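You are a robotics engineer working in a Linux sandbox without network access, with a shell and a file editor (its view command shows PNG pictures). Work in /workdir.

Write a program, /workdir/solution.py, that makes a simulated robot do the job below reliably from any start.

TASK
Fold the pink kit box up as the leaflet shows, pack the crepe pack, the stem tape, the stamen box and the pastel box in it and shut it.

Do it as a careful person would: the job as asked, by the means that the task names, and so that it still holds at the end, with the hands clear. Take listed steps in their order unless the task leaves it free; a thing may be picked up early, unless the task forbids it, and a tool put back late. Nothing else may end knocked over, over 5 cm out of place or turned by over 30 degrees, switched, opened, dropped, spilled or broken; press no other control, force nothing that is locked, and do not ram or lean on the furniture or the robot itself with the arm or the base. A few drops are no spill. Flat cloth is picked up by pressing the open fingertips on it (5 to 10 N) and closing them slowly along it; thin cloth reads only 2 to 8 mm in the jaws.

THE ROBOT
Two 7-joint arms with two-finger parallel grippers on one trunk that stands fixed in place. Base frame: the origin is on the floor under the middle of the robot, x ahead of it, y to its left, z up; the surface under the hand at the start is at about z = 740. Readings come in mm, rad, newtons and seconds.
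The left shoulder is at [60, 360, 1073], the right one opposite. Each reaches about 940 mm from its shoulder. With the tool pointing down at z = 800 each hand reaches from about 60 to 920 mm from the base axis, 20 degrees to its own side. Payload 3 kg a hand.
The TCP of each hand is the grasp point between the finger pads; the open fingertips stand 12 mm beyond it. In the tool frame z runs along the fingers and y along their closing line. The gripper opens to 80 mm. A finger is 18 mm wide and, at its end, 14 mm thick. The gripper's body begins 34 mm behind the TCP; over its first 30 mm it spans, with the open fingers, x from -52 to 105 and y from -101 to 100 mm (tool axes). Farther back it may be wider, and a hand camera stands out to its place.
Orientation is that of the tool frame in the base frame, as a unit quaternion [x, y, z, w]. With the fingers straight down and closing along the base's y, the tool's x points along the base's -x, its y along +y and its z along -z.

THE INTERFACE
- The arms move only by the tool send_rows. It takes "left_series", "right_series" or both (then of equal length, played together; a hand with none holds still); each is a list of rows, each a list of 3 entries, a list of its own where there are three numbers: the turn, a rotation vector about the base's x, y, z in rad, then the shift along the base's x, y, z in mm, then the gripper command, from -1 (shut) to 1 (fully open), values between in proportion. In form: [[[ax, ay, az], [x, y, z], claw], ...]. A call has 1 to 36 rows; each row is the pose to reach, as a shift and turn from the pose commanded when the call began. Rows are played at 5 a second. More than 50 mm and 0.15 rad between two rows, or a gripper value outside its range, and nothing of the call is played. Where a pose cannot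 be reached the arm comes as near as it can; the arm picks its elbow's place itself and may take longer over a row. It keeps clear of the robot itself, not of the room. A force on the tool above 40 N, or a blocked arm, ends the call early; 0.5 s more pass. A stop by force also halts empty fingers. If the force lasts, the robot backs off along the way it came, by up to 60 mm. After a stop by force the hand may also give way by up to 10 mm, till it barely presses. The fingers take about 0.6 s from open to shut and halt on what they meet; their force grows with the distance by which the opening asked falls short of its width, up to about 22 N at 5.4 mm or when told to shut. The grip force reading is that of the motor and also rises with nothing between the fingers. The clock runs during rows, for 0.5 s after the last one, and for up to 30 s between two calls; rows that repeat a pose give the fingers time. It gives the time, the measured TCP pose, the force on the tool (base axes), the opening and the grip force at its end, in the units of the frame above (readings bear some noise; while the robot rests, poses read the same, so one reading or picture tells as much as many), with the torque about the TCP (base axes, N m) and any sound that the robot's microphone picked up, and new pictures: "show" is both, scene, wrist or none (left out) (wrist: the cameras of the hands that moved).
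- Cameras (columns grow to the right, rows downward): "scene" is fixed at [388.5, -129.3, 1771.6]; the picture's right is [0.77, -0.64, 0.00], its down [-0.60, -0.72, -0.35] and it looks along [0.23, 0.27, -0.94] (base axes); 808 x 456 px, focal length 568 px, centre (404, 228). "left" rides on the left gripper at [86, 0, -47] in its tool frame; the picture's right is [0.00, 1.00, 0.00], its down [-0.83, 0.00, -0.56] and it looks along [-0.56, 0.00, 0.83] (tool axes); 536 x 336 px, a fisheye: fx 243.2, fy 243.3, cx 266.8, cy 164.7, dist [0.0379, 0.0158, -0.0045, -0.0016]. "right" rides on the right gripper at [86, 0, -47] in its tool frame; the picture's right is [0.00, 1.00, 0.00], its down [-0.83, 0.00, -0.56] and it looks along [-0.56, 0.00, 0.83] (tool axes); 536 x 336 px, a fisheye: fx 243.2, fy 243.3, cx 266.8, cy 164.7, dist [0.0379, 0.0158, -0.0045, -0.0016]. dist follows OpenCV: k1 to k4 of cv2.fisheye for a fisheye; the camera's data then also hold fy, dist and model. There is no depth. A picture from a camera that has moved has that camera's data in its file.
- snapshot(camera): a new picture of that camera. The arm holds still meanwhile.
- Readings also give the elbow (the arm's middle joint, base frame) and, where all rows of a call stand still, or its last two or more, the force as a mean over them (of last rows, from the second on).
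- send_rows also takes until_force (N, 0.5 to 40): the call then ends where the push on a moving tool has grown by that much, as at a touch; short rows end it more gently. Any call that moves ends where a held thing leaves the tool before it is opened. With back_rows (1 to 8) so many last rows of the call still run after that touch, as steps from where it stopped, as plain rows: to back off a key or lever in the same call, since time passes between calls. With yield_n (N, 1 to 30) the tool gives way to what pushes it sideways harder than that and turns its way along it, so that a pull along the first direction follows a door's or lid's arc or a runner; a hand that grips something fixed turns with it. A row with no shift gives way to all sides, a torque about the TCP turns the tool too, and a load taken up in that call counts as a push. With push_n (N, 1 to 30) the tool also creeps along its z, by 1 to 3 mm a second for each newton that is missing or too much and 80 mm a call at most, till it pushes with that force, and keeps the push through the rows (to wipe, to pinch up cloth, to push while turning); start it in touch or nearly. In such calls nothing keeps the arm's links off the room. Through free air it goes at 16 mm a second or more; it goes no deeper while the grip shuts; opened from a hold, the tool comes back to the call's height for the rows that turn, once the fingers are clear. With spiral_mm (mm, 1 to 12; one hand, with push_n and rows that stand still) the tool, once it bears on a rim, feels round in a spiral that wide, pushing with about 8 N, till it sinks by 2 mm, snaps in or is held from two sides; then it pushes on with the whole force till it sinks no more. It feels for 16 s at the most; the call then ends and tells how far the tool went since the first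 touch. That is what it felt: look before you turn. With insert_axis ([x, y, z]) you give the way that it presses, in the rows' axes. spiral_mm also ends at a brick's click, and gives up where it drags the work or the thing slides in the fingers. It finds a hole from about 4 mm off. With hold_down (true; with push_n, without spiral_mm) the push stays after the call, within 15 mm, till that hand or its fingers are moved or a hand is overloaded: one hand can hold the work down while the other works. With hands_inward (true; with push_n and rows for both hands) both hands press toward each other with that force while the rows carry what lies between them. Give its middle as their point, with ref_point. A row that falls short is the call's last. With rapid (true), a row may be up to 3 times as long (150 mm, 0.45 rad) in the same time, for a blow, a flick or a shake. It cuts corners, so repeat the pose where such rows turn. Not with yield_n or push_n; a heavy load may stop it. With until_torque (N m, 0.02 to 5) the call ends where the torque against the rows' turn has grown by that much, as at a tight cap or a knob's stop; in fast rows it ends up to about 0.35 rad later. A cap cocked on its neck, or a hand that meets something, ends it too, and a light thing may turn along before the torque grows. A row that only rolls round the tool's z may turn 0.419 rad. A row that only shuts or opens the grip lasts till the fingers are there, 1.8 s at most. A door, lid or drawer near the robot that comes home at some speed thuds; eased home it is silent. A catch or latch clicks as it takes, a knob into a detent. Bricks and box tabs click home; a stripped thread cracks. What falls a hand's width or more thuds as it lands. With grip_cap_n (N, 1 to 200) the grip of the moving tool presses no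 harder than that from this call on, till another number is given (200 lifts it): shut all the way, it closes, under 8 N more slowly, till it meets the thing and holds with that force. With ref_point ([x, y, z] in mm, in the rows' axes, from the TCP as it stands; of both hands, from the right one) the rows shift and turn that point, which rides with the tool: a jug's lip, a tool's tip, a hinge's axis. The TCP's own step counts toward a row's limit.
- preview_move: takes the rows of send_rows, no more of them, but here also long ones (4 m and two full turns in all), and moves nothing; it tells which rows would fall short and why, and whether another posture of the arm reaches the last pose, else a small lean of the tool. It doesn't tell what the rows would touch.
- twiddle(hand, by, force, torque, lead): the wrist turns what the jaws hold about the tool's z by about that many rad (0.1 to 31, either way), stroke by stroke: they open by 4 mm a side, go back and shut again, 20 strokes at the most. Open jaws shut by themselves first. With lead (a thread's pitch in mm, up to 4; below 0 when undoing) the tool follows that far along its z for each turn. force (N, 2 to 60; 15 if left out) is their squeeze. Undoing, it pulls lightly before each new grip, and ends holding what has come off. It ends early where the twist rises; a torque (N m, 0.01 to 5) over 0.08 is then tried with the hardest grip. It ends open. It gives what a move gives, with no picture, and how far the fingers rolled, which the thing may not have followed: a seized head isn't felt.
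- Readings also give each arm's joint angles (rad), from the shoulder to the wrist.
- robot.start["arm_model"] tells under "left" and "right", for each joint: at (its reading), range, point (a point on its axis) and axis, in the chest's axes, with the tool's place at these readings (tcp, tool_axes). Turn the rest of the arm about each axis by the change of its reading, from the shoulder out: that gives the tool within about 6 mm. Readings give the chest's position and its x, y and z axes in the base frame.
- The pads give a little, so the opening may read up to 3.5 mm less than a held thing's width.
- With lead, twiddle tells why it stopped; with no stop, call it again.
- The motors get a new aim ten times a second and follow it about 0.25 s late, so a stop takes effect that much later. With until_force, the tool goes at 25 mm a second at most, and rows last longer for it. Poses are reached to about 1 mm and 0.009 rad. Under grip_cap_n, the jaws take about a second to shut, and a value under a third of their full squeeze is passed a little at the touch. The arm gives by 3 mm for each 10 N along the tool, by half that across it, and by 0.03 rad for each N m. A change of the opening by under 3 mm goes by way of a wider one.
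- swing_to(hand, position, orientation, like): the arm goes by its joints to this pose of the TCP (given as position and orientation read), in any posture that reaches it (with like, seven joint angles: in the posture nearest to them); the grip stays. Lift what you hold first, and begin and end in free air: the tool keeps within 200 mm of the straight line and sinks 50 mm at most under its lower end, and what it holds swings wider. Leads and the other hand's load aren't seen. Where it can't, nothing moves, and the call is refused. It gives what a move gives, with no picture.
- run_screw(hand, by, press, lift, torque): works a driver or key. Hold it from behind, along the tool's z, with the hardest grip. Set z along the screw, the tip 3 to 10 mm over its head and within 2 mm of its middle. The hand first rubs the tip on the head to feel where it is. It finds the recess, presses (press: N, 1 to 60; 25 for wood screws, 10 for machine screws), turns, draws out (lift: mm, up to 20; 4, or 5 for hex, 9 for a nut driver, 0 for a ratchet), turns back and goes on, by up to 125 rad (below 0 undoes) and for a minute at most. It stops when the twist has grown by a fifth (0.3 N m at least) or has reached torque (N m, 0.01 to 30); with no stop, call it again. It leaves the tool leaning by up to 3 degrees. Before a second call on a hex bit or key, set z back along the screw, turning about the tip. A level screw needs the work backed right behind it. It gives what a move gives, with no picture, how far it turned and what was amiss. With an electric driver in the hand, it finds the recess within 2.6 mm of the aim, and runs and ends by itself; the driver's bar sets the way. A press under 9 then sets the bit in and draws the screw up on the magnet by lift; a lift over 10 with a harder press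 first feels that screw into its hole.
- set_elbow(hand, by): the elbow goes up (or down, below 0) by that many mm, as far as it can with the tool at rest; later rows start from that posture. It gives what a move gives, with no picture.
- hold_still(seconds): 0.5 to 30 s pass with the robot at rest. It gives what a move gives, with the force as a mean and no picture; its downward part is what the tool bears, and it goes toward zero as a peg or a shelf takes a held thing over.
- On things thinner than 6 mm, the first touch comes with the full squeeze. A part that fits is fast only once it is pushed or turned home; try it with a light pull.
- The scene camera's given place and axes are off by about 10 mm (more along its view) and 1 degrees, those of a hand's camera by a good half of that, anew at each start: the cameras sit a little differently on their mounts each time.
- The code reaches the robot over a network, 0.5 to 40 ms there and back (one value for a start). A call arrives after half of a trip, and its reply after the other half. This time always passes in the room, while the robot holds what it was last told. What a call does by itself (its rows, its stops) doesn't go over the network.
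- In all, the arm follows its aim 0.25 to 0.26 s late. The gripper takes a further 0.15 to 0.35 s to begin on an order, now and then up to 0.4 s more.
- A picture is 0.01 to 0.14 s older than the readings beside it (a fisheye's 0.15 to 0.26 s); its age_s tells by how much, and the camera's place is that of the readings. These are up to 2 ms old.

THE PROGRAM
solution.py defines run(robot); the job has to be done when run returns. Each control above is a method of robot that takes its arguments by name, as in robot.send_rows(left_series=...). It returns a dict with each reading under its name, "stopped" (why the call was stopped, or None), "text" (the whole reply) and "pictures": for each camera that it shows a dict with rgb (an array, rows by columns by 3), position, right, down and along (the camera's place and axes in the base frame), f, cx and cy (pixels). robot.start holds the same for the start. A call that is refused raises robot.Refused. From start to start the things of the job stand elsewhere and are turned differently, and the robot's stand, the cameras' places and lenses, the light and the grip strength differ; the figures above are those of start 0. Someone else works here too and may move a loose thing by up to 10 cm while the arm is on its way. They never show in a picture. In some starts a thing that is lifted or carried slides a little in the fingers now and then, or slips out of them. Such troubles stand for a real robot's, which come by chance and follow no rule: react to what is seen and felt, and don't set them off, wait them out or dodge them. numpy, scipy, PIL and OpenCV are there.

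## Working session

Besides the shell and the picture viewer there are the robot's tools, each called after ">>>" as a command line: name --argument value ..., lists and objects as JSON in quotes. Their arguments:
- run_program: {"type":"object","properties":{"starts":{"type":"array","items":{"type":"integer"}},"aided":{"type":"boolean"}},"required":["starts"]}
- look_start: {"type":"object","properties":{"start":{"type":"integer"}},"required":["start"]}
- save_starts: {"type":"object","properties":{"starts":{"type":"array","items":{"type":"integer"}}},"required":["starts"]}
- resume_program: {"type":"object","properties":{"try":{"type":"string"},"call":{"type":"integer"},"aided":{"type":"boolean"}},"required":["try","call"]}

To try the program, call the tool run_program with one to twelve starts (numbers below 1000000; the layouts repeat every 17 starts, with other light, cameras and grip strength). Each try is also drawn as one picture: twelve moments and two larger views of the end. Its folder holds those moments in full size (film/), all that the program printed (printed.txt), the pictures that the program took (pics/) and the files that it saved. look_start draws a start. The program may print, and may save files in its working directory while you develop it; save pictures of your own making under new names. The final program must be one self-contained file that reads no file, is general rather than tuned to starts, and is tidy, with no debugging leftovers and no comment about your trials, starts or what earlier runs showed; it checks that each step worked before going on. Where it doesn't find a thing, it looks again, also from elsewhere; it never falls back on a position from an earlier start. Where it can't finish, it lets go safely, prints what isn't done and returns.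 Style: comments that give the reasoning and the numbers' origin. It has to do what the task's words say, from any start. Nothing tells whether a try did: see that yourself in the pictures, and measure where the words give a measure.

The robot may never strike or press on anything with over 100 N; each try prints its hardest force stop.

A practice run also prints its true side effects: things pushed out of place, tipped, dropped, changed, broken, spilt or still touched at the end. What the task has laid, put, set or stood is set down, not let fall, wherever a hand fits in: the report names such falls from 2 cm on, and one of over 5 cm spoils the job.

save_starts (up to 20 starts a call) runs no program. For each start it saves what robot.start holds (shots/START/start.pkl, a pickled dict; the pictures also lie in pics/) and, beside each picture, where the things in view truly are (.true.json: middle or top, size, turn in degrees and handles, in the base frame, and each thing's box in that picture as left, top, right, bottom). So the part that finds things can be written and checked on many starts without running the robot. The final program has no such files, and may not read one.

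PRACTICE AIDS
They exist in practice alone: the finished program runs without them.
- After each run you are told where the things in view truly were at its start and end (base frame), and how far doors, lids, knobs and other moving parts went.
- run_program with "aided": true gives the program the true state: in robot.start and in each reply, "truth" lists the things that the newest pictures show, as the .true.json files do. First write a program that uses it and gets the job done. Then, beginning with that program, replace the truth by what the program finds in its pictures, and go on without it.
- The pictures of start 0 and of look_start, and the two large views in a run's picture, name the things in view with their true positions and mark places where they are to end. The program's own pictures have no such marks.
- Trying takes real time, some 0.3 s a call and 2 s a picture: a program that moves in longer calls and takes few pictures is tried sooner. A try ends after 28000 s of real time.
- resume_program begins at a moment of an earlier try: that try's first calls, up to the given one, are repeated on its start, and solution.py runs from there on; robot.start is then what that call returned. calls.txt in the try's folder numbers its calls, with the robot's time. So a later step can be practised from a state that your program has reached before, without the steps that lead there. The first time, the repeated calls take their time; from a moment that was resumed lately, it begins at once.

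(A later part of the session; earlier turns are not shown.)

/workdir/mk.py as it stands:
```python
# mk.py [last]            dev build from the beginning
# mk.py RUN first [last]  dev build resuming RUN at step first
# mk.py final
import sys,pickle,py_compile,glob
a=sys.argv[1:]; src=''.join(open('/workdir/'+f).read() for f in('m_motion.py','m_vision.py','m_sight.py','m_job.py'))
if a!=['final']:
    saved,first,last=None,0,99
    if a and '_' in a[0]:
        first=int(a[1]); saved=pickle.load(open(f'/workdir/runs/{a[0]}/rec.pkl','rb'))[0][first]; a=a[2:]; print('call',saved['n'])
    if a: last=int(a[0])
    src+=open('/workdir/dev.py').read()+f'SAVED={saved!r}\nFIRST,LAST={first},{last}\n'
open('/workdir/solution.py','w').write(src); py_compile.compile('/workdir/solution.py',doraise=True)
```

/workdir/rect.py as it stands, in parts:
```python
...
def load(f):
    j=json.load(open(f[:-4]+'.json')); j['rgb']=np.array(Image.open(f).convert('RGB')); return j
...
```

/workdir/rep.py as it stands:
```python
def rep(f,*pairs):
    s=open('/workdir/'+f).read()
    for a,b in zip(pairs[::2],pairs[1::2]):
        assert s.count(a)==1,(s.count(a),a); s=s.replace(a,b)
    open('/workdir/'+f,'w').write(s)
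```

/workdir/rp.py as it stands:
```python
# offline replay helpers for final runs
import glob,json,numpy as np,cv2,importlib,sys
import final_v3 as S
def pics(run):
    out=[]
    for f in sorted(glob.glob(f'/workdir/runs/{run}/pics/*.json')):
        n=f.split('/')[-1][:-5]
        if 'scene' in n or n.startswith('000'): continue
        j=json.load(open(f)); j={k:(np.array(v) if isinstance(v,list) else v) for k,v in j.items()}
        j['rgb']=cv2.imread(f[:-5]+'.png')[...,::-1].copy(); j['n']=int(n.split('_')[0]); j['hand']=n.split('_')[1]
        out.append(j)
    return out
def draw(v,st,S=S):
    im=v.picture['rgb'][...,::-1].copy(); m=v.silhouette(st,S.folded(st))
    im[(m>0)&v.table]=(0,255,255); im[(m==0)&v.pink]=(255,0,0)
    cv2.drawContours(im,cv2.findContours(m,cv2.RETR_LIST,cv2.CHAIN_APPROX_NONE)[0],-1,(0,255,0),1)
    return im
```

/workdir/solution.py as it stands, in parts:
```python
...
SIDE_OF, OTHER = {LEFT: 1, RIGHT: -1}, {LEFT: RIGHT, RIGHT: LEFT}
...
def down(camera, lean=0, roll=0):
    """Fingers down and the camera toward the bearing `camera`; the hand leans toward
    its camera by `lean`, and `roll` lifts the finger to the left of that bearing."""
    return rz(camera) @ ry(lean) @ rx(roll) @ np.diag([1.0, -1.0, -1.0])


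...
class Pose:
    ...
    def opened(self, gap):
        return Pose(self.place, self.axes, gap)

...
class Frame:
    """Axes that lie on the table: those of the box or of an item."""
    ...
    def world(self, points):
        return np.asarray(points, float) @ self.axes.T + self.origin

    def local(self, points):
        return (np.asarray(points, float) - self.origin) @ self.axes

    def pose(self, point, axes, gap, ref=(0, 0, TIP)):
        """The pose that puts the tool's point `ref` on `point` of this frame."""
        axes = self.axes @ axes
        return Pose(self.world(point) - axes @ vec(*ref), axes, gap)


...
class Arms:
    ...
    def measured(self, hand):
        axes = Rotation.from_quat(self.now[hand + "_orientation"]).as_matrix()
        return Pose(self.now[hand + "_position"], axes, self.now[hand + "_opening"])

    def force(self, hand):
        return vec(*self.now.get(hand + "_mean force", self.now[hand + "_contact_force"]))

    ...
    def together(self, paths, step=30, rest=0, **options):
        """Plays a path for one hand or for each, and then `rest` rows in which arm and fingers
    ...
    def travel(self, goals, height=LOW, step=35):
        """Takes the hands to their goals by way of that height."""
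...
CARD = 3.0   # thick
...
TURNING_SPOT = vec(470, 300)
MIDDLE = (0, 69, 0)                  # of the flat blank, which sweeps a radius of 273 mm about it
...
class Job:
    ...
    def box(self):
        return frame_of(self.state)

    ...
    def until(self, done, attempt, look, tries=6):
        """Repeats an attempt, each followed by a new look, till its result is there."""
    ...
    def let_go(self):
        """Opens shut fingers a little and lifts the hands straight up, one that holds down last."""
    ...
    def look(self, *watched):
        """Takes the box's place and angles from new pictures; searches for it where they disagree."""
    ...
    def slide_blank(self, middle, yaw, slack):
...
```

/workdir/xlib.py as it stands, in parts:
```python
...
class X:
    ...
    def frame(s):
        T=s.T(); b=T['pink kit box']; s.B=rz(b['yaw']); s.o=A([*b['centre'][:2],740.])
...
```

```bash
cd /workdir && time OMP_NUM_THREADS=1 OPENBLAS_NUM_THREADS=1 timeout 560 python hv.py 043_start0 043_start3 043_start5 043_start7 043_start8 046_start12 046_start13 046_start14 046_start15 046_start16 046_start9 047_start17 047_start20 053_start27 056_start103 056_start108; for r in 041 042 043 046 047 052 053 056; do for d in runs/${r}_*; do grep -E "^!! [0-9]+ [a-z_]+:" $d/log.txt | grep -v "out of reach" | sed "s/^/$(basename $d) /" | cut -c1-210; done; done
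```

```text
263
0 alarms [0.    0.996 0.996 1.   ] largest shifts [3.9 4.1 4.3 4.3 4.5 5.8 6.8 7.2] misfits [0.013 0.014 0.017 0.018 0.019]
20 alarms [0.    0.989 0.996 1.   ] largest shifts [3.9 4.1 4.3 4.3 4.3 4.5 4.6 6.8] misfits [0.013 0.014 0.017 0.018 0.019]
40 alarms [0.    0.981 0.985 1.   ] largest shifts [3.8 3.9 4.1 4.3 4.3 4.3 4.5 4.6] misfits [0.013 0.014 0.017 0.018 0.019]
041_start0 !! 44 stroke:732 L [60.7,130.7,5.5] F [-0.1,0.6,1.1] g40.0 R [-52.9,-75.4,5.6] F [0.4,0.3,1.8] g39.8 519 219 742 34 0 | stopped in row 5 (right hand): the force on the to
041_start0 !! 53 stroke:732 L [76.8,147.5,5.7] F [0.9,0.2,2.1] g40.0 R [-11.3,-72.1,5.6] F [-0.0,0.9,2.0] g39.6 528 255 741 53 0 | stopped in row 13 (right hand): the force on the t
041_start0 !! 291 let_go:617 L [-0.8,-69.6,18.9] F [0.1,-0.7,0.0] g34.8 R [1.6,116.4,5.7] F [0.1,0.5,1.4] g79.9 506 240 741 98 0 | fw=57 iw=85 lfe=87 ls=85 rfe=88 wt=24 
041_start1 !! 372 feel_table:786 L [155.2,227.2,0.2] F [-0.3,1.5,-0.3] g36.6 641 200 742 95 0 | stopped in row 9 (left hand): the force on the too
041_start1 !! 383 feel_table:786 L [155.8,225.4,0.3] F [0.0,0.2,-0.4] g36.5 641 200 742 95 0 | stopped in row 8 (left hand): the force on the too
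041_start10 !! 62 stroke:732 L [73.6,130.0,5.7] F [0.0,0.0,0.2] g40.1 R [-10.0,-92.6,5.4] F [1.1,1.2,2.2] g39.9 527 263 741 59 0 | stopped in row 15 (right hand): the force on the t
041_start10 !! 71 stroke:732 L [118.1,83.0,5.5] F [1.3,0.3,0.4] g39.8 R [-72.3,-56.1,5.6] F [-0.5,-1.0,2.8] g40.1 538 283 741 75 0 | stopped in row 10 (right hand): the force on the t
041_start10 !! 281 attempt:885 L [0.4,-65.7,28.4] F [-0.4,1.4,4.5] g46.3 520 244 741 95 0 | iw=110 lfe=105 wt=8 stopped in row 4 (left hand): the force on the too
041_start6 !! 89 stroke:732 L [-7.0,132.4,5.4] F [-1.9,0.7,7.0] g40.0 R [-24.2,-106.3,5.5] F [-0.1,0.0,0.0] g40.0 558 258 742 9 0 | stopped in row 4 (left hand): the force on the too
041_start6 !! 116 stroke:732 L [82.1,117.2,5.5] F [0.2,0.7,1.7] g40.1 R [-49.0,-78.0,5.6] F [-0.9,0.2,1.4] g40.1 514 246 741 42 0 | stopped in row 7 (right hand): the force on the to
041_start6 !! 125 stroke:732 L [98.6,97.1,5.6] F [-0.5,0.6,1.6] g40.0 R [-71.8,-67.7,5.6] F [-0.9,-0.1,1.5] g39.9 520 256 741 51 0 | stopped in row 6 (right hand): the force on the to
041_start6 !! 364 attempt:885 L [-0.5,-67.3,35.5] F [3.2,10.3,39.9] g50.8 509 249 742 96 0 | fw=63 iw=79 lfe=94 ls=91 rfe=89 wt=42 stopped in row 6 (left hand): the force on the too
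042_start0 !! 338 overview:651 L [1.8,-78.3,213.5] F [0.5,0.4,-0.9] g44.8 R [4.0,119.1,213.8] F [1.0,1.0,-0.2] g80.1 498 299 742 104 0 | iw=97 rs=89 wt=82 stopped in row 6 (left hand): the arm was blocked 
042_start0 !! 341 run:1148 L [0.8,-77.7,223.0] F [0.9,-0.1,-0.3] g80.0 R [1.8,117.2,222.4] F [-0.8,0.3,-0.9] g80.1 498 299 742 104 0 | stopped in row 2 (left hand): the arm was blocked 
042_start10 !! 70 stroke:745 L [93.5,111.4,5.8] F [0.2,0.2,0.6] g39.8 R [-52.8,-75.5,5.5] F [0.7,0.3,2.6] g39.6 529 260 741 57 0 | stopped in row 17 (right hand): the force on the t
042_start11 !! 380 pry:816 R [-130.1,225.5,23.5] F [-11.8,1.5,2.9] g36.0 640 201 742 95 0 | lw=37 
043_start0 !! 72 stroke:780 L [118.0,97.5,5.7] F [0.6,0.9,0.7] g39.8 R [-55.8,-64.2,5.5] F [0.5,0.6,1.3] g40.1 543 295 742 84 0 | stopped in row 24 (left hand): the force on the to
043_start0 !! 499 set_down:998 R [-25.7,-71.8,78.5] F [0.1,0.1,-0.4] g31.6 471 167 741 10 0 | 
043_start0 !! 505 view_over:665 R [-0.5,-116.1,183.5] F [0.2,0.3,0.2] g79.6 L [31.1,394.4,230.0] F [0.1,0.1,-0.3] g80.0 471 167 741 10 0 | 
046_start13 !! 348 let_go:659 R [1.4,115.1,5.5] F [-0.7,-0.3,0.9] g80.2 521 240 741 96 0 | stopped in row 2 (right hand): the force on the to
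052_start27 !! 74 stroke:819 L [61.6,117.6,5.7] F [-0.1,0.4,0.9] g40.1 R [-55.1,-87.8,5.5] F [-0.0,0.2,-0.2] g39.9 490 237 742 18 0 | stopped in row 4 (right hand): the force on the to
056_start103 !! 449 nudge:1085 R [-79.4,-208.5,17.8] F [0.0,-1.0,0.8] g0.0 471 169 742 10 0 | stopped in row 19 (right hand): the force on the t
real	5m0.685s
user	9m23.404s
sys	0m1.163s
```

```bash
cd /workdir
cat > exp2.py <<'E'

VARIANTS={'now':{}, 'push':dict(push_n=8), 'slow':dict(step=2), 'light':dict(h=3.0), 'open':dict(gap=80), 'fast':dict(step=8)}
def experiment(s):
    def clear(item): return norm(item.frame.world(item.corners)[:, :2] - TURNING_SPOT, axis=1).min() > 320
    for item in s.items: s.until(partial(clear, item), partial(s.shift, item, False), s.survey)
    s.look(); s.slide_blank(TURNING_SPOT,None,30)
    rng=np.random.default_rng(int(s.arms.now['time']*10)); out=[]; sign=1
    for k in range(90):
        if k%6==0: order=list(rng.permutation(list(VARIANTS)))
        name=order[k%6]; o=dict(VARIANTS[name]); H=o.pop('h',CARD/2); gap=o.pop('gap',40); step=o.pop('step',4)
        if s.box.yaw>75: sign=-1
        if s.box.yaw<15: sign=1
        spin=40*sign; shift=(TURNING_SPOT-s.box.world(MIDDLE)[:2])/.75+s.box.axes[:2,0]*54*np.radians(spin); shift=shift*110/max(110,norm(shift))
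        centre=s.box.world((0,15,0))[:2]; b0=s.box; why=''; F0=F1=None
        def pad(hand,t,height=H):
            return Frame(*centre+shift*t,5+spin*(t-.5)).pose((0,118*SIDE_OF[hand],height),down(100*SIDE_OF[hand],15),gap)
        J0=None
        try:
            s.arms.travel({h:pad(h,0,12) for h in HANDS})
            s.arms.together({h:pad(h,0) for h in HANDS},step=2,rest=1); F0=[s.arms.force(h) for h in HANDS]; J0=[s.arms.now[h+'_joint angles'] for h in HANDS]
            s.arms.together({h:[pad(h,t) for t in np.linspace(.2,1,5)] for h in HANDS},step=step,rest=1,**o); F1=[s.arms.force(h) for h in HANDS]
        except (Trouble,s.robot.Refused) as e: why=str(e)+'|'+str(s.arms.now['stopped'])
        text=s.arms.now['text']; J1=[s.arms.now[h+'_joint angles'] for h in HANDS]; P=[(s.arms.measured(h).place,s.arms.measured(h).axes) for h in HANDS]; n=s.robot.n
        if 'push_n' in o: s.arms.aim={h:s.arms.measured(h).opened(gap) for h in HANDS}
        s.let_go(); s.look()
        out.append(dict(name=name,why=why,F0=F0,F1=F1,J0=J0,J1=J1,P=P,n=n,spin=spin,shift=shift,b0=(*b0.origin[:2],b0.yaw),b1=(*s.box.origin[:2],s.box.yaw),text=text))
        pickle.dump(out,open('strokes.pkl','wb'))
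    print({n:sum(bool(o['why']) for o in out if o['name']==n) for n in VARIANTS})
Job.make_room=experiment
E
python mk.py 2 && cat exp2.py >> solution.py && python -m py_compile solution.py && echo built
```

```text
built
```

>>> run_program --starts '[118,119,120,121]' --aided true

```text
start 118: the program ran to its end; ended at 2025 s after 1186 calls; force stops 6, the hardest at 40 N; side effects: none; picture: runs/063_start118/film.png
truly, at the start (base frame, mm): pink kit box middle [613.0, 96.0, 741.0], turned -29.0 degrees; crepe pack middle [535.0, -169.0, 748.0], turned 14.0 degrees; pink kit box inside top [614.0, 98.0, 743.0], turned -29.0 degrees; stem tape middle [573.0, -302.0, 748.0], turned -145.0 degrees; stamen box middle [685.0, -213.0, 748.0], turned 40.0 degrees; pastel box middle [812.0, -357.0, 748.0], turned -34.0 degrees; pink kit box left side middle [511.0, 154.0, 741.0], turned to -0.0 degrees (shut 90.0, open 0.0); pink kit box left back ear middle [564.0, 247.0, 742.0], turned to 0.0 degrees (shut 90.0, open 0.0); pink kit box left front ear middle [459.0, 60.0, 741.0], turned to 0.0 degrees (shut 90.0, open 0.0); pink kit box back wall middle [666.0, 190.0, 741.0], turned to -0.0 degrees (shut 90.0, open 0.0); pink kit box front wall middle [561.0, 3.0, 741.0], turned to 0.0 degrees (shut 90.0, open 0.0); pink kit box wall top middle [547.0, -23.0, 741.0], turned to 0.0 degrees (shut 90.0, open 0.0); pink kit box left lid wing middle [625.0, 334.0, 741.0], turned to 0.0 degrees (shut 90.0, open 0.0); pink kit box inner wall middle [533.0, -47.0, 741.0], turned to 0.0 degrees (shut 90.0, open 0.0); pink kit box lid middle [716.0, 278.0, 741.0], turned to -0.0 degrees (shut 90.0, open 0.0); pink kit box right side middle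 [715.0, 39.0, 741.0], turned to 0.0 degrees (shut 90.0, open 0.0)
truly, at the end (base frame, mm): pink kit box middle [499.0, 232.0, 742.0], turned 25.0 degrees; crepe pack middle [535.0, -169.0, 748.0], turned 14.0 degrees; pink kit box inside top [498.0, 234.0, 743.0], turned 25.0 degrees; stem tape middle [573.0, -302.0, 748.0], turned -145.0 degrees; stamen box middle [685.0, -213.0, 748.0], turned 40.0 degrees; pastel box middle [812.0, -357.0, 748.0], turned -34.0 degrees; pink kit box lid flap middle [367.0, 509.0, 742.0], turned to 0.3 degrees (shut 90.0, open 0.0); pink kit box right lid wing middle [504.0, 470.0, 742.0], turned to 0.4 degrees (shut 90.0, open 0.0); pink kit box lid middle [409.0, 421.0, 741.0], turned to 0.0 degrees (shut 90.0, open 0.0); pink kit box left lid wing middle [311.0, 379.0, 742.0], turned to 0.6 degrees (shut 90.0, open 0.0); pink kit box right back ear middle [559.0, 379.0, 742.0], turned to 0.2 degrees (shut 90.0, open 0.0); pink kit box back wall middle [453.0, 329.0, 742.0], turned to -0.0 degrees (shut 90.0, open 0.0); pink kit box left front ear middle [439.0, 85.0, 742.0], turned to 0.1 degrees (shut 90.0, open 0.0); pink kit box left back ear middle [347.0, 279.0, 742.0], turned to 0.5 degrees (shut 90.0, open 0.0); pink kit box inner wall middle [569.0, 84.0, 742.0], turned to -0.1 degrees (shut 90.0, open 0.0); pink kit box wall top middle [557.0, 109.0, 742.0], turned to 0.5 degrees (shut 90.0, open 0.0)
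truly, parts that move: pink kit box left side turns from 90 (shut) to 0 (open) degrees: -0 at the start, -0 to 0.1 on the way, 0.1 at the end; pink kit box left back ear turns from 90 (shut) to 0 (open) degrees: 0 at the start, 0 to 0.7 on the way, 0.5 at the end; pink kit box left front ear turns from 90 (shut) to 0 (open) degrees: 0 at the start, 0 to 0.2 on the way, 0.1 at the end; pink kit box back wall turns from 90 (shut) to 0 (open) degrees: -0 at the start, -0.1 to -0 on the way, -0 at the end; pink kit box front wall turns from 90 (shut) to 0 (open) degrees: 0 at the start, 0 to 0 on the way, -0 at the end; pink kit box wall top turns from 90 (shut) to 0 (open) degrees: 0 at the start, 0 to 0.6 on the way, 0.5 at the end; pink kit box left lid wing turns from 90 (shut) to 0 (open) degrees: 0 at the start, 0 to 0.7 on the way, 0.6 at the end; pink kit box inner wall turns from 90 (shut) to 0 (open) degrees: 0 at the start, -0.1 to 0 on the way, -0.1 at the end
{'now': 1, 'push': 0, 'slow': 1, 'light': 1, 'open': 0, 'fast': 3}

start 119: the program ran to its end; ended at 1989 s after 1165 calls; force stops 3, the hardest at 40 N; side effects: none; picture: runs/063_start119/film.png
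truly, at the start (base frame, mm): pink kit box middle [522.0, 206.0, 741.0], turned 34.0 degrees; crepe pack middle [540.0, -92.0, 748.0], turned -94.0 degrees; pink kit box inside top [521.0, 208.0, 743.0], turned 34.0 degrees; stem tape middle [672.0, -89.0, 748.0], turned 32.0 degrees; stamen box middle [692.0, -177.0, 748.0], turned 21.0 degrees; pastel box middle [855.0, -106.0, 748.0], turned -90.0 degrees; pink kit box right back ear middle [559.0, 360.0, 741.0], turned to 0.0 degrees (shut 90.0, open 0.0); pink kit box right side middle [619.0, 272.0, 741.0], turned to 0.0 degrees (shut 90.0, open 0.0); pink kit box back wall middle [461.0, 295.0, 741.0], turned to -0.0 degrees (shut 90.0, open 0.0); pink kit box right lid wing middle [491.0, 442.0, 741.0], turned to 0.0 degrees (shut 90.0, open 0.0); pink kit box lid middle [404.0, 380.0, 741.0], turned to 0.0 degrees (shut 90.0, open 0.0); pink kit box right front ear middle [679.0, 183.0, 741.0], turned to -0.0 degrees (shut 90.0, open 0.0); pink kit box front wall middle [582.0, 118.0, 741.0], turned to -0.0 degrees (shut 90.0, open 0.0); pink kit box left back ear middle [365.0, 229.0, 741.0], turned to 0.0 degrees (shut 90.0, open 0.0); pink kit box left side middle [424.0, 141.0, 741.0], turned to 0.0 degrees (shut 90.0, open 0.0); pink kit box wall top middle [598.0, 94.0, 741.0], turned to -0.0 degrees (shut 90.0, open 0.0)
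truly, at the end (base frame, mm): pink kit box middle [496.0, 231.0, 742.0], turned 19.0 degrees; crepe pack middle [540.0, -92.0, 748.0], turned -94.0 degrees; pink kit box inside top [495.0, 232.0, 743.0], turned 19.0 degrees; stem tape middle [672.0, -89.0, 748.0], turned 32.0 degrees; stamen box middle [692.0, -177.0, 748.0], turned 21.0 degrees; pastel box middle [855.0, -106.0, 748.0], turned -90.0 degrees; pink kit box lid flap middle [396.0, 521.0, 742.0], turned to 0.3 degrees (shut 90.0, open 0.0); pink kit box lid middle [428.0, 429.0, 741.0], turned to 0.0 degrees (shut 90.0, open 0.0); pink kit box right lid wing middle [528.0, 466.0, 742.0], turned to 0.4 degrees (shut 90.0, open 0.0); pink kit box left lid wing middle [326.0, 397.0, 742.0], turned to 0.6 degrees (shut 90.0, open 0.0); pink kit box back wall middle [461.0, 332.0, 742.0], turned to -0.0 degrees (shut 90.0, open 0.0); pink kit box right back ear middle [572.0, 370.0, 742.0], turned to 0.1 degrees (shut 90.0, open 0.0); pink kit box left back ear middle [350.0, 294.0, 742.0], turned to 0.5 degrees (shut 90.0, open 0.0); pink kit box left front ear middle [420.0, 91.0, 742.0], turned to 0.1 degrees (shut 90.0, open 0.0); pink kit box inner wall middle [549.0, 75.0, 742.0], turned to -0.1 degrees (shut 90.0, open 0.0); pink kit box wall top middle [540.0, 102.0, 742.0], turned to 0.4 degrees (shut 90.0, open 0.0)
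truly, parts that move: pink kit box right back ear turns from 90 (shut) to 0 (open) degrees: 0 at the start, 0 to 0.6 on the way, 0.1 at the end; pink kit box right side turns from 90 (shut) to 0 (open) degrees: 0 at the start, 0 to 0.2 on the way, 0.1 at the end; pink kit box back wall turns from 90 (shut) to 0 (open) degrees: -0 at the start, -0.1 to -0 on the way, -0 at the end; pink kit box right lid wing turns from 90 (shut) to 0 (open) degrees: 0 at the start, 0 to 0.4 on the way, 0.4 at the end; pink kit box lid turns from 90 (shut) to 0 (open) degrees: 0 at the start, 0 to 0.1 on the way, 0 at the end; pink kit box right front ear turns from 90 (shut) to 0 (open) degrees: -0 at the start, -0 to 0.2 on the way, 0.1 at the end; pink kit box front wall turns from 90 (shut) to 0 (open) degrees: -0 at the start, -0 to -0 on the way, -0 at the end; pink kit box left back ear turns from 90 (shut) to 0 (open) degrees: 0 at the start, 0 to 0.6 on the way, 0.5 at the end
{'now': 0, 'push': 0, 'slow': 0, 'light': 0, 'open': 0, 'fast': 3}

start 120: the program ran to its end; ended at 2057 s after 1200 calls; force stops 8, the hardest at 40 N; side effects: none; picture: runs/063_start120/film.png
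truly, at the start (base frame, mm): pink kit box middle [512.0, 208.0, 741.0], turned 108.0 degrees; crepe pack middle [611.0, 34.0, 748.0], turned 13.0 degrees; pink kit box inside top [510.0, 208.0, 743.0], turned 108.0 degrees; stem tape middle [722.0, -107.0, 748.0], turned 178.0 degrees; stamen box middle [781.0, 42.0, 748.0], turned 78.0 degrees; pastel box middle [565.0, -74.0, 748.0], turned 124.0 degrees; pink kit box right front ear middle [578.0, 353.0, 741.0], turned to -0.0 degrees (shut 90.0, open 0.0); pink kit box right side middle [476.0, 320.0, 741.0], turned to 0.0 degrees (shut 90.0, open 0.0); pink kit box front wall middle [614.0, 241.0, 741.0], turned to -0.0 degrees (shut 90.0, open 0.0); pink kit box wall top middle [642.0, 250.0, 741.0], turned to -0.0 degrees (shut 90.0, open 0.0); pink kit box inner wall middle [669.0, 259.0, 741.0], turned to -0.0 degrees (shut 90.0, open 0.0); pink kit box left side middle [548.0, 97.0, 741.0], turned to -0.0 degrees (shut 90.0, open 0.0); pink kit box right back ear middle [374.0, 286.0, 741.0], turned to 0.0 degrees (shut 90.0, open 0.0); pink kit box left back ear middle [447.0, 64.0, 741.0], turned to 0.0 degrees (shut 90.0, open 0.0); pink kit box back wall middle [410.0, 175.0, 741.0], turned to -0.0 degrees (shut 90.0, open 0.0); pink kit box left front ear middle [651.0, 130.0, 741.0], turned to -0.0 degrees (shut 90.0, open 0.0)
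truly, at the end (base frame, mm): pink kit box middle [538.0, 273.0, 742.0], turned 69.0 degrees; crepe pack middle [430.0, -84.0, 748.0], turned -90.0 degrees; pink kit box inside top [537.0, 274.0, 743.0], turned 69.0 degrees; stem tape middle [722.0, -107.0, 748.0], turned 178.0 degrees; stamen box middle [781.0, 42.0, 748.0], turned 78.0 degrees; pastel box middle [565.0, -74.0, 748.0], turned 124.0 degrees; pink kit box right lid wing middle [379.0, 450.0, 742.0], turned to 0.3 degrees (shut 90.0, open 0.0); pink kit box right back ear middle [481.0, 421.0, 742.0], turned to 0.0 degrees (shut 90.0, open 0.0); pink kit box lid middle [343.0, 349.0, 741.0], turned to 0.0 degrees (shut 90.0, open 0.0); pink kit box right side middle [581.0, 382.0, 742.0], turned to -0.0 degrees (shut 90.0, open 0.0); pink kit box back wall middle [438.0, 312.0, 742.0], turned to -0.0 degrees (shut 90.0, open 0.0); pink kit box lid flap middle [252.0, 384.0, 741.0], turned to -0.0 degrees (shut 90.0, open 0.0); pink kit box right front ear middle [681.0, 343.0, 742.0], turned to 0.1 degrees (shut 90.0, open 0.0); pink kit box left lid wing middle [301.0, 251.0, 742.0], turned to 0.5 degrees (shut 90.0, open 0.0); pink kit box left front ear middle [596.0, 125.0, 742.0], turned to 0.1 degrees (shut 90.0, open 0.0); pink kit box left back ear middle [396.0, 203.0, 742.0], turned to 0.4 degrees (shut 90.0, open 0.0)
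truly, parts that move: pink kit box right front ear turns from 90 (shut) to 0 (open) degrees: -0 at the start, -0 to 0.2 on the way, 0.1 at the end; pink kit box right side turns from 90 (shut) to 0 (open) degrees: 0 at the start, -0.1 to 0.1 on the way, -0 at the end; pink kit box front wall turns from 90 (shut) to 0 (open) degrees: -0 at the start, -0 to -0 on the way, -0 at the end; pink kit box wall top turns from 90 (shut) to 0 (open) degrees: -0 at the start, -0 to 0.5 on the way, 0.4 at the end; pink kit box inner wall turns from 90 (shut) to 0 (open) degrees: -0 at the start, -0.1 to -0 on the way, -0.1 at the end; pink kit box left side turns from 90 (shut) to 0 (open) degrees: -0 at the start, -0.1 to 0.1 on the way, 0 at the end; pink kit box right back ear turns from 90 (shut) to 0 (open) degrees: 0 at the start, 0 to 1.3 on the way, 0 at the end; pink kit box left back ear turns from 90 (shut) to 0 (open) degrees: 0 at the start, 0 to 1 on the way, 0.4 at the end
Looking again: an arm has met something.
Looking again: an arm has met something.
{'now': 1, 'push': 0, 'slow': 0, 'light': 0, 'open': 0, 'fast': 5}

start 121: the program ran to its end; ended at 1996 s after 1165 calls; force stops 2, the hardest at 40 N; side effects: none; picture: runs/063_start121/film.png
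truly, at the start (base frame, mm): pink kit box middle [605.0, 191.0, 741.0], turned 32.0 degrees; crepe pack middle [509.0, -184.0, 748.0], turned 84.0 degrees; pink kit box inside top [605.0, 192.0, 743.0], turned 32.0 degrees; stem tape middle [750.0, -182.0, 748.0], turned 102.0 degrees; stamen box middle [574.0, -74.0, 748.0], turned 16.0 degrees; pastel box middle [734.0, -47.0, 748.0], turned 77.0 degrees; pink kit box back wall middle [548.0, 281.0, 741.0], turned to -0.0 degrees (shut 90.0, open 0.0); pink kit box left side middle [506.0, 128.0, 741.0], turned to 0.0 degrees (shut 90.0, open 0.0); pink kit box left back ear middle [450.0, 218.0, 741.0], turned to 0.0 degrees (shut 90.0, open 0.0); pink kit box front wall middle [663.0, 100.0, 741.0], turned to -0.0 degrees (shut 90.0, open 0.0); pink kit box right side middle [704.0, 253.0, 741.0], turned to 0.0 degrees (shut 90.0, open 0.0); pink kit box right back ear middle [647.0, 344.0, 741.0], turned to 0.0 degrees (shut 90.0, open 0.0); pink kit box wall top middle [678.0, 76.0, 741.0], turned to -0.0 degrees (shut 90.0, open 0.0); pink kit box left front ear middle [564.0, 37.0, 741.0], turned to -0.0 degrees (shut 90.0, open 0.0); pink kit box lid middle [494.0, 368.0, 741.0], turned to 0.0 degrees (shut 90.0, open 0.0); pink kit box right front ear middle [762.0, 162.0, 741.0], turned to -0.0 degrees (shut 90.0, open 0.0)
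truly, at the end (base frame, mm): pink kit box middle [507.0, 222.0, 742.0], turned 17.0 degrees; crepe pack middle [509.0, -184.0, 748.0], turned 84.0 degrees; pink kit box inside top [507.0, 224.0, 743.0], turned 17.0 degrees; stem tape middle [750.0, -182.0, 748.0], turned 102.0 degrees; stamen box middle [574.0, -74.0, 748.0], turned 16.0 degrees; pastel box middle [734.0, -47.0, 748.0], turned 77.0 degrees; pink kit box lid flap middle [417.0, 516.0, 741.0], turned to 0.0 degrees (shut 90.0, open 0.0); pink kit box lid middle [446.0, 422.0, 741.0], turned to 0.0 degrees (shut 90.0, open 0.0); pink kit box right lid wing middle [547.0, 457.0, 742.0], turned to 0.4 degrees (shut 90.0, open 0.0); pink kit box left lid wing middle [343.0, 394.0, 742.0], turned to 0.4 degrees (shut 90.0, open 0.0); pink kit box back wall middle [476.0, 325.0, 742.0], turned to -0.0 degrees (shut 90.0, open 0.0); pink kit box right back ear middle [588.0, 359.0, 742.0], turned to 0.1 degrees (shut 90.0, open 0.0); pink kit box left back ear middle [364.0, 290.0, 742.0], turned to 0.4 degrees (shut 90.0, open 0.0); pink kit box inner wall middle [555.0, 65.0, 742.0], turned to -0.1 degrees (shut 90.0, open 0.0); pink kit box left front ear middle [427.0, 85.0, 742.0], turned to 0.1 degrees (shut 90.0, open 0.0); pink kit box wall top middle [547.0, 92.0, 742.0], turned to 0.5 degrees (shut 90.0, open 0.0)
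truly, parts that move: pink kit box back wall turns from 90 (shut) to 0 (open) degrees: -0 at the start, -0.1 to -0 on the way, -0 at the end; pink kit box left side turns from 90 (shut) to 0 (open) degrees: 0 at the start, 0 to 0.1 on the way, 0 at the end; pink kit box left back ear turns from 90 (shut) to 0 (open) degrees: 0 at the start, 0 to 0.5 on the way, 0.4 at the end; pink kit box front wall turns from 90 (shut) to 0 (open) degrees: -0 at the start, -0.1 to -0 on the way, 0 at the end; pink kit box right side turns from 90 (shut) to 0 (open) degrees: 0 at the start, 0 to 0.1 on the way, 0 at the end; pink kit box right back ear turns from 90 (shut) to 0 (open) degrees: 0 at the start, 0 to 0.8 on the way, 0.1 at the end; pink kit box wall top turns from 90 (shut) to 0 (open) degrees: -0 at the start, -0 to 0.6 on the way, 0.5 at the end; pink kit box left front ear turns from 90 (shut) to 0 (open) degrees: -0 at the start, -0 to 0.3 on the way, 0.1 at the end
{'now': 0, 'push': 0, 'slow': 1, 'light': 0, 'open': 0, 'fast': 1}
```

```bash
cd /workdir && cp final_v3.py solution.py && cat > sa.py <<'E'
import pickle,glob,sys,numpy as np,final_v3 as S
O=[o for f in sorted(glob.glob(f'runs/{sys.argv[1]}*/strokes.pkl')) for o in pickle.load(open(f,'rb'))]
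r=lambda x,k=0:np.round(np.array(x,float),k).tolist()
for n in sorted({o['name'] for o in O}):
    A=[o for o in O if o['name']==n]; G=[o for o in A if not o['why']]
    print(n,len(A),'stops +',sum(bool(o['why']) for o in A if o['spin']>0),'-',sum(bool(o['why']) for o in A if o['spin']<0),*(['follow',r(np.percentile([(o['b1'][2]-o['b0'][2])/o['spin'] for o in G],(5,50,95)),2),'F0',r(np.mean([o['F0'] for o in G],0)[:,2],1),'F1',r(np.mean([o['F1'] for o in G],0)[:,2],1),r(np.max([o['F1'] for o in G],0)[:,2],1)] if G else [A[0]['why']]))
for o in [o for o in O if 'limit' in o['why']][:int(sys.argv[2]) if sys.argv[2:] else 25]:
    i='right hand' in o['why']; p,ax=o['P'][i]; B=S.Frame(*o['b1']); g=(80 if o['name']=='open' else 40)/2+7
    print(o['name'],o['spin'],o['why'].split('|')[1][11:32],r(o['b0'][2]),r(o['b1'][2]),[r(B.local(p+ax@(8.5,s*g,12))[:2]) for s in(1,-1)],r(o['J1'][i],1),r(np.subtract(o['J1'][i],o['J0'][i]),2))
E
python sa.py 063
```

```text
fast 60 stops + 11 - 1 follow [0.51, 0.66, 0.78] F0 [10.7, 7.5] F1 [11.0, 7.8] [17.0, 12.2]
light 60 stops + 0 - 1 follow [0.55, 0.68, 0.76] F0 [6.7, 4.5] F1 [8.0, 7.1] [10.9, 10.5]
now 60 stops + 1 - 1 follow [0.57, 0.72, 0.82] F0 [11.0, 7.4] F1 [10.6, 8.7] [14.4, 12.5]
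open 60 stops + 0 - 0 follow [0.67, 0.74, 0.83] F0 [10.7, 7.4] F1 [11.4, 8.6] [19.3, 11.5]
push 60 stops + 0 - 0 follow [0.6, 0.7, 0.81] F0 [10.3, 7.3] F1 [7.9, 8.1] [11.5, 10.9]
slow 60 stops + 0 - 2 follow [0.56, 0.76, 0.86] F0 [10.7, 7.2] F1 [11.0, 8.1] [14.9, 11.8]
fast 40 row 13 (right hand):  1.0 16.0 [[-39.0, -103.0], [12.0, -120.0]] [0.6, 0.8, 0.2, 1.9, 0.1, 0.3, -0.9] [-0.26, 0.1, 0.16, -0.22, -0.1, 0.21, -0.44]
fast 40 row 5 (right hand): t 26.0 33.0 [[-97.0, -63.0], [-62.0, -103.0]] [0.7, 0.8, 0.1, 1.9, 0.1, 0.2, -0.6] [-0.1, 0.04, 0.07, -0.08, -0.01, 0.07, -0.21]
slow -40 row 13 (left hand): t 96.0 90.0 [[131.0, 32.0], [106.0, 80.0]] [-0.3, 0.4, 0.2, 2.5, 0.9, 0.2, -2.1] [0.05, 0.0, -0.07, -0.03, -0.14, 0.06, 0.02]
fast 40 row 7 (right hand): t 18.0 26.0 [[-78.0, -81.0], [-35.0, -115.0]] [0.7, 0.8, 0.2, 1.9, 0.1, 0.2, -0.7] [-0.14, 0.05, 0.09, -0.11, -0.04, 0.1, -0.27]
now -40 row 26 (left hand): t 60.0 41.0 [[98.0, 100.0], [52.0, 130.0]] [-0.2, 0.4, 0.2, 2.5, 0.7, 0.3, -2.2] [0.12, 0.01, -0.18, -0.08, -0.47, 0.21, -0.04]
light -40 row 18 (left hand): t 29.0 18.0 [[37.0, 140.0], [-17.0, 141.0]] [-0.2, 0.4, 0.2, 2.6, 1.0, 0.2, -2.2] [0.07, -0.02, -0.14, 0.01, -0.4, 0.13, 0.04]
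fast 40 row 11 (right hand):  28.0 43.0 [[-81.0, -77.0], [-41.0, -114.0]] [0.6, 0.9, 0.2, 1.7, 0.0, 0.4, -0.9] [-0.26, 0.13, 0.18, -0.28, -0.14, 0.23, -0.45]
fast -40 row 8 (left hand): th 100.0 87.0 [[131.0, 17.0], [112.0, 67.0]] [-0.3, 0.4, 0.2, 2.5, 0.8, 0.3, -2.1] [0.1, 0.03, -0.13, -0.08, -0.3, 0.13, 0.01]
fast 40 row 5 (right hand): t 22.0 27.0 [[-87.0, -73.0], [-48.0, -111.0]] [0.7, 0.7, 0.1, 2.0, 0.1, 0.2, -0.6] [-0.1, 0.04, 0.06, -0.09, -0.01, 0.08, -0.19]
now 40 row 5 (right hand): t 19.0 21.0 [[-89.0, -73.0], [-49.0, -109.0]] [0.8, 0.7, 0.1, 2.0, 0.2, 0.2, -0.5] [-0.05, 0.01, 0.03, -0.03, -0.03, 0.02, -0.07]
fast 40 row 3 (right hand): t 21.0 23.0 [[-92.0, -68.0], [-54.0, -106.0]] [0.8, 0.7, 0.1, 2.0, 0.2, 0.2, -0.5] [-0.03, 0.01, 0.02, -0.02, -0.02, 0.02, -0.05]
fast 40 row 10 (right hand):  10.0 23.0 [[-53.0, -97.0], [-4.0, -120.0]] [0.6, 0.8, 0.2, 1.8, 0.1, 0.3, -0.9] [-0.24, 0.1, 0.16, -0.21, -0.14, 0.19, -0.4]
fast 40 row 13 (right hand):  29.0 44.0 [[-80.0, -77.0], [-41.0, -114.0]] [0.6, 0.9, 0.2, 1.7, 0.0, 0.4, -0.9] [-0.24, 0.14, 0.16, -0.3, -0.11, 0.25, -0.47]
fast 40 row 9 (right hand): t 25.0 33.0 [[-87.0, -73.0], [-49.0, -111.0]] [0.7, 0.8, 0.2, 1.9, 0.1, 0.3, -0.7] [-0.15, 0.06, 0.09, -0.14, -0.05, 0.12, -0.28]
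fast 40 row 12 (right hand):  14.0 30.0 [[-58.0, -93.0], [-11.0, -119.0]] [0.6, 0.8, 0.2, 1.8, 0.0, 0.4, -0.9] [-0.25, 0.12, 0.18, -0.26, -0.16, 0.24, -0.45]
fast 40 row 14 (right hand):  24.0 44.0 [[-73.0, -86.0], [-31.0, -119.0]] [0.5, 0.9, 0.3, 1.6, 0.0, 0.5, -1.0] [-0.3, 0.18, 0.22, -0.37, -0.17, 0.31, -0.56]
slow -40 row 2 (left hand): th 71.0 55.0 [[110.0, 83.0], [71.0, 119.0]] [-0.2, 0.4, 0.2, 2.5, 0.7, 0.3, -2.1] [0.1, 0.01, -0.15, -0.07, -0.37, 0.17, -0.04]
```

```bash
cd /workdir && python - <<'E'
from rep import rep
rep('exp2.py',"VARIANTS={'now':{}, 'push':dict(push_n=8), 'slow':dict(step=2), 'light':dict(h=3.0), 'open':dict(gap=80), 'fast':dict(step=8)}",
"VARIANTS={'fastpush':dict(push_n=8,step=8), 'fastopen':dict(step=8,gap=80), 'fastopenlight':dict(h=2.7,gap=80,step=8), 'open':dict(gap=80), 'openlight':dict(gap=80,h=2.7), 'fastopenpush':dict(step=8,gap=80,push_n=8)}")
rep('sa.py',"o['name']=='open'","'open' in o['name']",",r(o['J1'][i],1),r(np.subtract(o['J1'][i],o['J0'][i]),2))",")")
E
python mk.py 2 && cat exp2.py >> solution.py && python -m py_compile solution.py && echo built
```

```text
built
```

>>> run_program --starts '[118,120,114]' --aided true

```text
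start 118: the program ran to its end; ended at 1803 s after 1170 calls; force stops 5, the hardest at 40 N; side effects: none; picture: runs/064_start118/film.png
truly, at the start (base frame, mm): pink kit box middle [613.0, 96.0, 741.0], turned -29.0 degrees; crepe pack middle [535.0, -169.0, 748.0], turned 14.0 degrees; pink kit box inside top [614.0, 98.0, 743.0], turned -29.0 degrees; stem tape middle [573.0, -302.0, 748.0], turned -145.0 degrees; stamen box middle [685.0, -213.0, 748.0], turned 40.0 degrees; pastel box middle [812.0, -357.0, 748.0], turned -34.0 degrees; pink kit box left side middle [511.0, 154.0, 741.0], turned to -0.0 degrees (shut 90.0, open 0.0); pink kit box left back ear middle [564.0, 247.0, 742.0], turned to 0.0 degrees (shut 90.0, open 0.0); pink kit box left front ear middle [459.0, 60.0, 741.0], turned to 0.0 degrees (shut 90.0, open 0.0); pink kit box back wall middle [666.0, 190.0, 741.0], turned to -0.0 degrees (shut 90.0, open 0.0); pink kit box front wall middle [561.0, 3.0, 741.0], turned to 0.0 degrees (shut 90.0, open 0.0); pink kit box wall top middle [547.0, -23.0, 741.0], turned to 0.0 degrees (shut 90.0, open 0.0); pink kit box left lid wing middle [625.0, 334.0, 741.0], turned to 0.0 degrees (shut 90.0, open 0.0); pink kit box inner wall middle [533.0, -47.0, 741.0], turned to 0.0 degrees (shut 90.0, open 0.0); pink kit box lid middle [716.0, 278.0, 741.0], turned to -0.0 degrees (shut 90.0, open 0.0); pink kit box right side middle [715.0, 39.0, 741.0], turned to 0.0 degrees (shut 90.0, open 0.0)
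truly, at the end (base frame, mm): pink kit box middle [528.0, 251.0, 742.0], turned 50.0 degrees; crepe pack middle [535.0, -169.0, 748.0], turned 14.0 degrees; pink kit box inside top [527.0, 252.0, 743.0], turned 50.0 degrees; stem tape middle [573.0, -302.0, 748.0], turned -145.0 degrees; stamen box middle [685.0, -213.0, 748.0], turned 40.0 degrees; pastel box middle [812.0, -357.0, 748.0], turned -34.0 degrees; pink kit box right lid wing middle [435.0, 470.0, 742.0], turned to 0.5 degrees (shut 90.0, open 0.0); pink kit box lid flap middle [294.0, 449.0, 742.0], turned to 0.4 degrees (shut 90.0, open 0.0); pink kit box right back ear middle [522.0, 409.0, 742.0], turned to -0.0 degrees (shut 90.0, open 0.0); pink kit box lid middle [369.0, 386.0, 741.0], turned to 0.0 degrees (shut 90.0, open 0.0); pink kit box back wall middle [446.0, 320.0, 742.0], turned to -0.0 degrees (shut 90.0, open 0.0); pink kit box right side middle [604.0, 340.0, 742.0], turned to 0.0 degrees (shut 90.0, open 0.0); pink kit box left lid wing middle [297.0, 307.0, 742.0], turned to 0.9 degrees (shut 90.0, open 0.0); pink kit box left front ear middle [534.0, 92.0, 742.0], turned to 0.1 degrees (shut 90.0, open 0.0); pink kit box left back ear middle [371.0, 231.0, 742.0], turned to 0.7 degrees (shut 90.0, open 0.0); pink kit box left side middle [452.0, 161.0, 742.0], turned to 0.0 degrees (shut 90.0, open 0.0)
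truly, parts that move: pink kit box left side turns from 90 (shut) to 0 (open) degrees: -0 at the start, -0.1 to 0.1 on the way, 0 at the end; pink kit box left back ear turns from 90 (shut) to 0 (open) degrees: 0 at the start, 0 to 0.7 on the way, 0.7 at the end; pink kit box left front ear turns from 90 (shut) to 0 (open) degrees: 0 at the start, 0 to 0.4 on the way, 0.1 at the end; pink kit box back wall turns from 90 (shut) to 0 (open) degrees: -0 at the start, -0.1 to -0 on the way, -0 at the end; pink kit box front wall turns from 90 (shut) to 0 (open) degrees: 0 at the start, 0 to 0.1 on the way, -0 at the end; pink kit box wall top turns from 90 (shut) to 0 (open) degrees: 0 at the start, 0 to 0.9 on the way, 0.6 at the end; pink kit box left lid wing turns from 90 (shut) to 0 (open) degrees: 0 at the start, 0 to 1.1 on the way, 0.9 at the end; pink kit box inner wall turns from 90 (shut) to 0 (open) degrees: 0 at the start, 0 to 0 on the way, -0 at the end
{'fastpush': 1, 'fastopen': 1, 'fastopenlight': 1, 'open': 2, 'openlight': 0, 'fastopenpush': 0}

start 120: the program ran to its end; ended at 1809 s after 1170 calls; force stops 9, the hardest at 40 N; side effects: none; picture: runs/064_start120/film.png
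truly, at the start (base frame, mm): pink kit box middle [512.0, 208.0, 741.0], turned 108.0 degrees; crepe pack middle [611.0, 34.0, 748.0], turned 13.0 degrees; pink kit box inside top [510.0, 208.0, 743.0], turned 108.0 degrees; stem tape middle [722.0, -107.0, 748.0], turned 178.0 degrees; stamen box middle [781.0, 42.0, 748.0], turned 78.0 degrees; pastel box middle [565.0, -74.0, 748.0], turned 124.0 degrees; pink kit box right front ear middle [578.0, 353.0, 741.0], turned to -0.0 degrees (shut 90.0, open 0.0); pink kit box right side middle [476.0, 320.0, 741.0], turned to 0.0 degrees (shut 90.0, open 0.0); pink kit box front wall middle [614.0, 241.0, 741.0], turned to -0.0 degrees (shut 90.0, open 0.0); pink kit box wall top middle [642.0, 250.0, 741.0], turned to -0.0 degrees (shut 90.0, open 0.0); pink kit box inner wall middle [669.0, 259.0, 741.0], turned to -0.0 degrees (shut 90.0, open 0.0); pink kit box left side middle [548.0, 97.0, 741.0], turned to -0.0 degrees (shut 90.0, open 0.0); pink kit box right back ear middle [374.0, 286.0, 741.0], turned to 0.0 degrees (shut 90.0, open 0.0); pink kit box left back ear middle [447.0, 64.0, 741.0], turned to 0.0 degrees (shut 90.0, open 0.0); pink kit box back wall middle [410.0, 175.0, 741.0], turned to -0.0 degrees (shut 90.0, open 0.0); pink kit box left front ear middle [651.0, 130.0, 741.0], turned to -0.0 degrees (shut 90.0, open 0.0)
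truly, at the end (base frame, mm): pink kit box middle [537.0, 249.0, 742.0], turned 51.0 degrees; crepe pack middle [430.0, -84.0, 748.0], turned -89.0 degrees; pink kit box inside top [536.0, 250.0, 743.0], turned 51.0 degrees; stem tape middle [722.0, -107.0, 748.0], turned 178.0 degrees; stamen box middle [781.0, 42.0, 748.0], turned 78.0 degrees; pastel box middle [565.0, -74.0, 748.0], turned 124.0 degrees; pink kit box right lid wing middle [437.0, 465.0, 742.0], turned to 0.4 degrees (shut 90.0, open 0.0); pink kit box lid flap middle [297.0, 440.0, 742.0], turned to 0.3 degrees (shut 90.0, open 0.0); pink kit box right back ear middle [526.0, 407.0, 742.0], turned to 0.2 degrees (shut 90.0, open 0.0); pink kit box lid middle [373.0, 380.0, 742.0], turned to -0.0 degrees (shut 90.0, open 0.0); pink kit box back wall middle [453.0, 316.0, 742.0], turned to -0.0 degrees (shut 90.0, open 0.0); pink kit box right side middle [610.0, 341.0, 742.0], turned to -0.0 degrees (shut 90.0, open 0.0); pink kit box left lid wing middle [304.0, 298.0, 742.0], turned to 0.8 degrees (shut 90.0, open 0.0); pink kit box left front ear middle [548.0, 91.0, 742.0], turned to 0.0 degrees (shut 90.0, open 0.0); pink kit box left back ear middle [381.0, 224.0, 742.0], turned to 0.6 degrees (shut 90.0, open 0.0); pink kit box left side middle [464.0, 158.0, 742.0], turned to -0.0 degrees (shut 90.0, open 0.0)
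truly, parts that move: pink kit box right front ear turns from 90 (shut) to 0 (open) degrees: -0 at the start, -0 to 0.2 on the way, 0.2 at the end; pink kit box right side turns from 90 (shut) to 0 (open) degrees: 0 at the start, -0.1 to 0.1 on the way, -0 at the end; pink kit box front wall turns from 90 (shut) to 0 (open) degrees: -0 at the start, -0.1 to 0.1 on the way, -0 at the end; pink kit box wall top turns from 90 (shut) to 0 (open) degrees: -0 at the start, -0 to 0.6 on the way, 0.5 at the end; pink kit box inner wall turns from 90 (shut) to 0 (open) degrees: -0 at the start, -0.1 to -0 on the way, -0.1 at the end; pink kit box left side turns from 90 (shut) to 0 (open) degrees: -0 at the start, -0.1 to 0.1 on the way, -0 at the end; pink kit box right back ear turns from 90 (shut) to 0 (open) degrees: 0 at the start, 0 to 1.3 on the way, 0.2 at the end; pink kit box left back ear turns from 90 (shut) to 0 (open) degrees: 0 at the start, 0 to 0.7 on the way, 0.6 at the end
{'fastpush': 1, 'fastopen': 5, 'fastopenlight': 2, 'open': 0, 'openlight': 0, 'fastopenpush': 1}

start 114: the program ran to its end; ended at 1819 s after 1182 calls; force stops 11, the hardest at 40 N; side effects: none; picture: runs/064_start114/film.png
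truly, at the start (base frame, mm): pink kit box middle [561.0, 248.0, 741.0], turned -22.0 degrees; crepe pack middle [508.0, -46.0, 748.0], turned 114.0 degrees; pink kit box inside top [562.0, 249.0, 743.0], turned -22.0 degrees; stem tape middle [532.0, -204.0, 748.0], turned -115.0 degrees; stamen box middle [643.0, -151.0, 748.0], turned 165.0 degrees; pastel box middle [616.0, -34.0, 748.0], turned -134.0 degrees; pink kit box back wall middle [601.0, 347.0, 741.0], turned to -0.0 degrees (shut 90.0, open 0.0); pink kit box right back ear middle [710.0, 303.0, 741.0], turned to 0.0 degrees (shut 90.0, open 0.0); pink kit box lid middle [639.0, 442.0, 741.0], turned to 0.0 degrees (shut 90.0, open 0.0); pink kit box left back ear middle [492.0, 390.0, 741.0], turned to 0.0 degrees (shut 90.0, open 0.0); pink kit box right side middle [670.0, 204.0, 741.0], turned to 0.0 degrees (shut 90.0, open 0.0); pink kit box right lid wing middle [739.0, 405.0, 741.0], turned to 0.0 degrees (shut 90.0, open 0.0); pink kit box left side middle [452.0, 291.0, 741.0], turned to 0.0 degrees (shut 90.0, open 0.0); pink kit box left lid wing middle [541.0, 484.0, 741.0], turned to 0.0 degrees (shut 90.0, open 0.0); box leaflet middle [886.0, 344.0, 873.0], turned -86.0 degrees; pink kit box front wall middle [521.0, 148.0, 741.0], turned to -0.0 degrees (shut 90.0, open 0.0)
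truly, at the end (base frame, mm): pink kit box middle [532.0, 258.0, 742.0], turned 57.0 degrees; crepe pack middle [430.0, -145.0, 748.0], turned 90.0 degrees; pink kit box inside top [531.0, 259.0, 743.0], turned 57.0 degrees; stem tape middle [532.0, -204.0, 748.0], turned -115.0 degrees; stamen box middle [643.0, -151.0, 748.0], turned 165.0 degrees; pastel box middle [616.0, -34.0, 748.0], turned -134.0 degrees; pink kit box right lid wing middle [411.0, 462.0, 742.0], turned to 0.5 degrees (shut 90.0, open 0.0); pink kit box right back ear middle [506.0, 414.0, 742.0], turned to 0.0 degrees (shut 90.0, open 0.0); pink kit box lid middle [356.0, 371.0, 741.0], turned to 0.0 degrees (shut 90.0, open 0.0); pink kit box lid flap middle [274.0, 423.0, 742.0], turned to 0.3 degrees (shut 90.0, open 0.0); pink kit box back wall middle [442.0, 316.0, 742.0], turned to 0.0 degrees (shut 90.0, open 0.0); pink kit box right side middle [596.0, 356.0, 742.0], turned to -0.0 degrees (shut 90.0, open 0.0); pink kit box left lid wing middle [296.0, 283.0, 742.0], turned to 0.5 degrees (shut 90.0, open 0.0); pink kit box left front ear middle [560.0, 101.0, 742.0], turned to 0.2 degrees (shut 90.0, open 0.0); pink kit box left back ear middle [379.0, 217.0, 742.0], turned to 0.3 degrees (shut 90.0, open 0.0); pink kit box left side middle [469.0, 159.0, 742.0], turned to 0.0 degrees (shut 90.0, open 0.0)
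truly, parts that move: pink kit box back wall turns from 90 (shut) to 0 (open) degrees: -0 at the start, -0.1 to -0 on the way, 0 at the end; pink kit box right back ear turns from 90 (shut) to 0 (open) degrees: 0 at the start, -0.1 to 0.5 on the way, 0 at the end; pink kit box lid turns from 90 (shut) to 0 (open) degrees: 0 at the start, 0 to 0.1 on the way, 0 at the end; pink kit box left back ear turns from 90 (shut) to 0 (open) degrees: 0 at the start, 0 to 0.5 on the way, 0.3 at the end; pink kit box right side turns from 90 (shut) to 0 (open) degrees: 0 at the start, 0 to 0.1 on the way, -0 at the end; pink kit box right lid wing turns from 90 (shut) to 0 (open) degrees: 0 at the start, 0 to 0.8 on the way, 0.5 at the end; pink kit box left side turns from 90 (shut) to 0 (open) degrees: 0 at the start, -0.1 to 0.1 on the way, 0 at the end; pink kit box left lid wing turns from 90 (shut) to 0 (open) degrees: 0 at the start, 0 to 0.6 on the way, 0.5 at the end
{'fastpush': 2, 'fastopen': 6, 'fastopenlight': 1, 'open': 0, 'openlight': 1, 'fastopenpush': 1}
```

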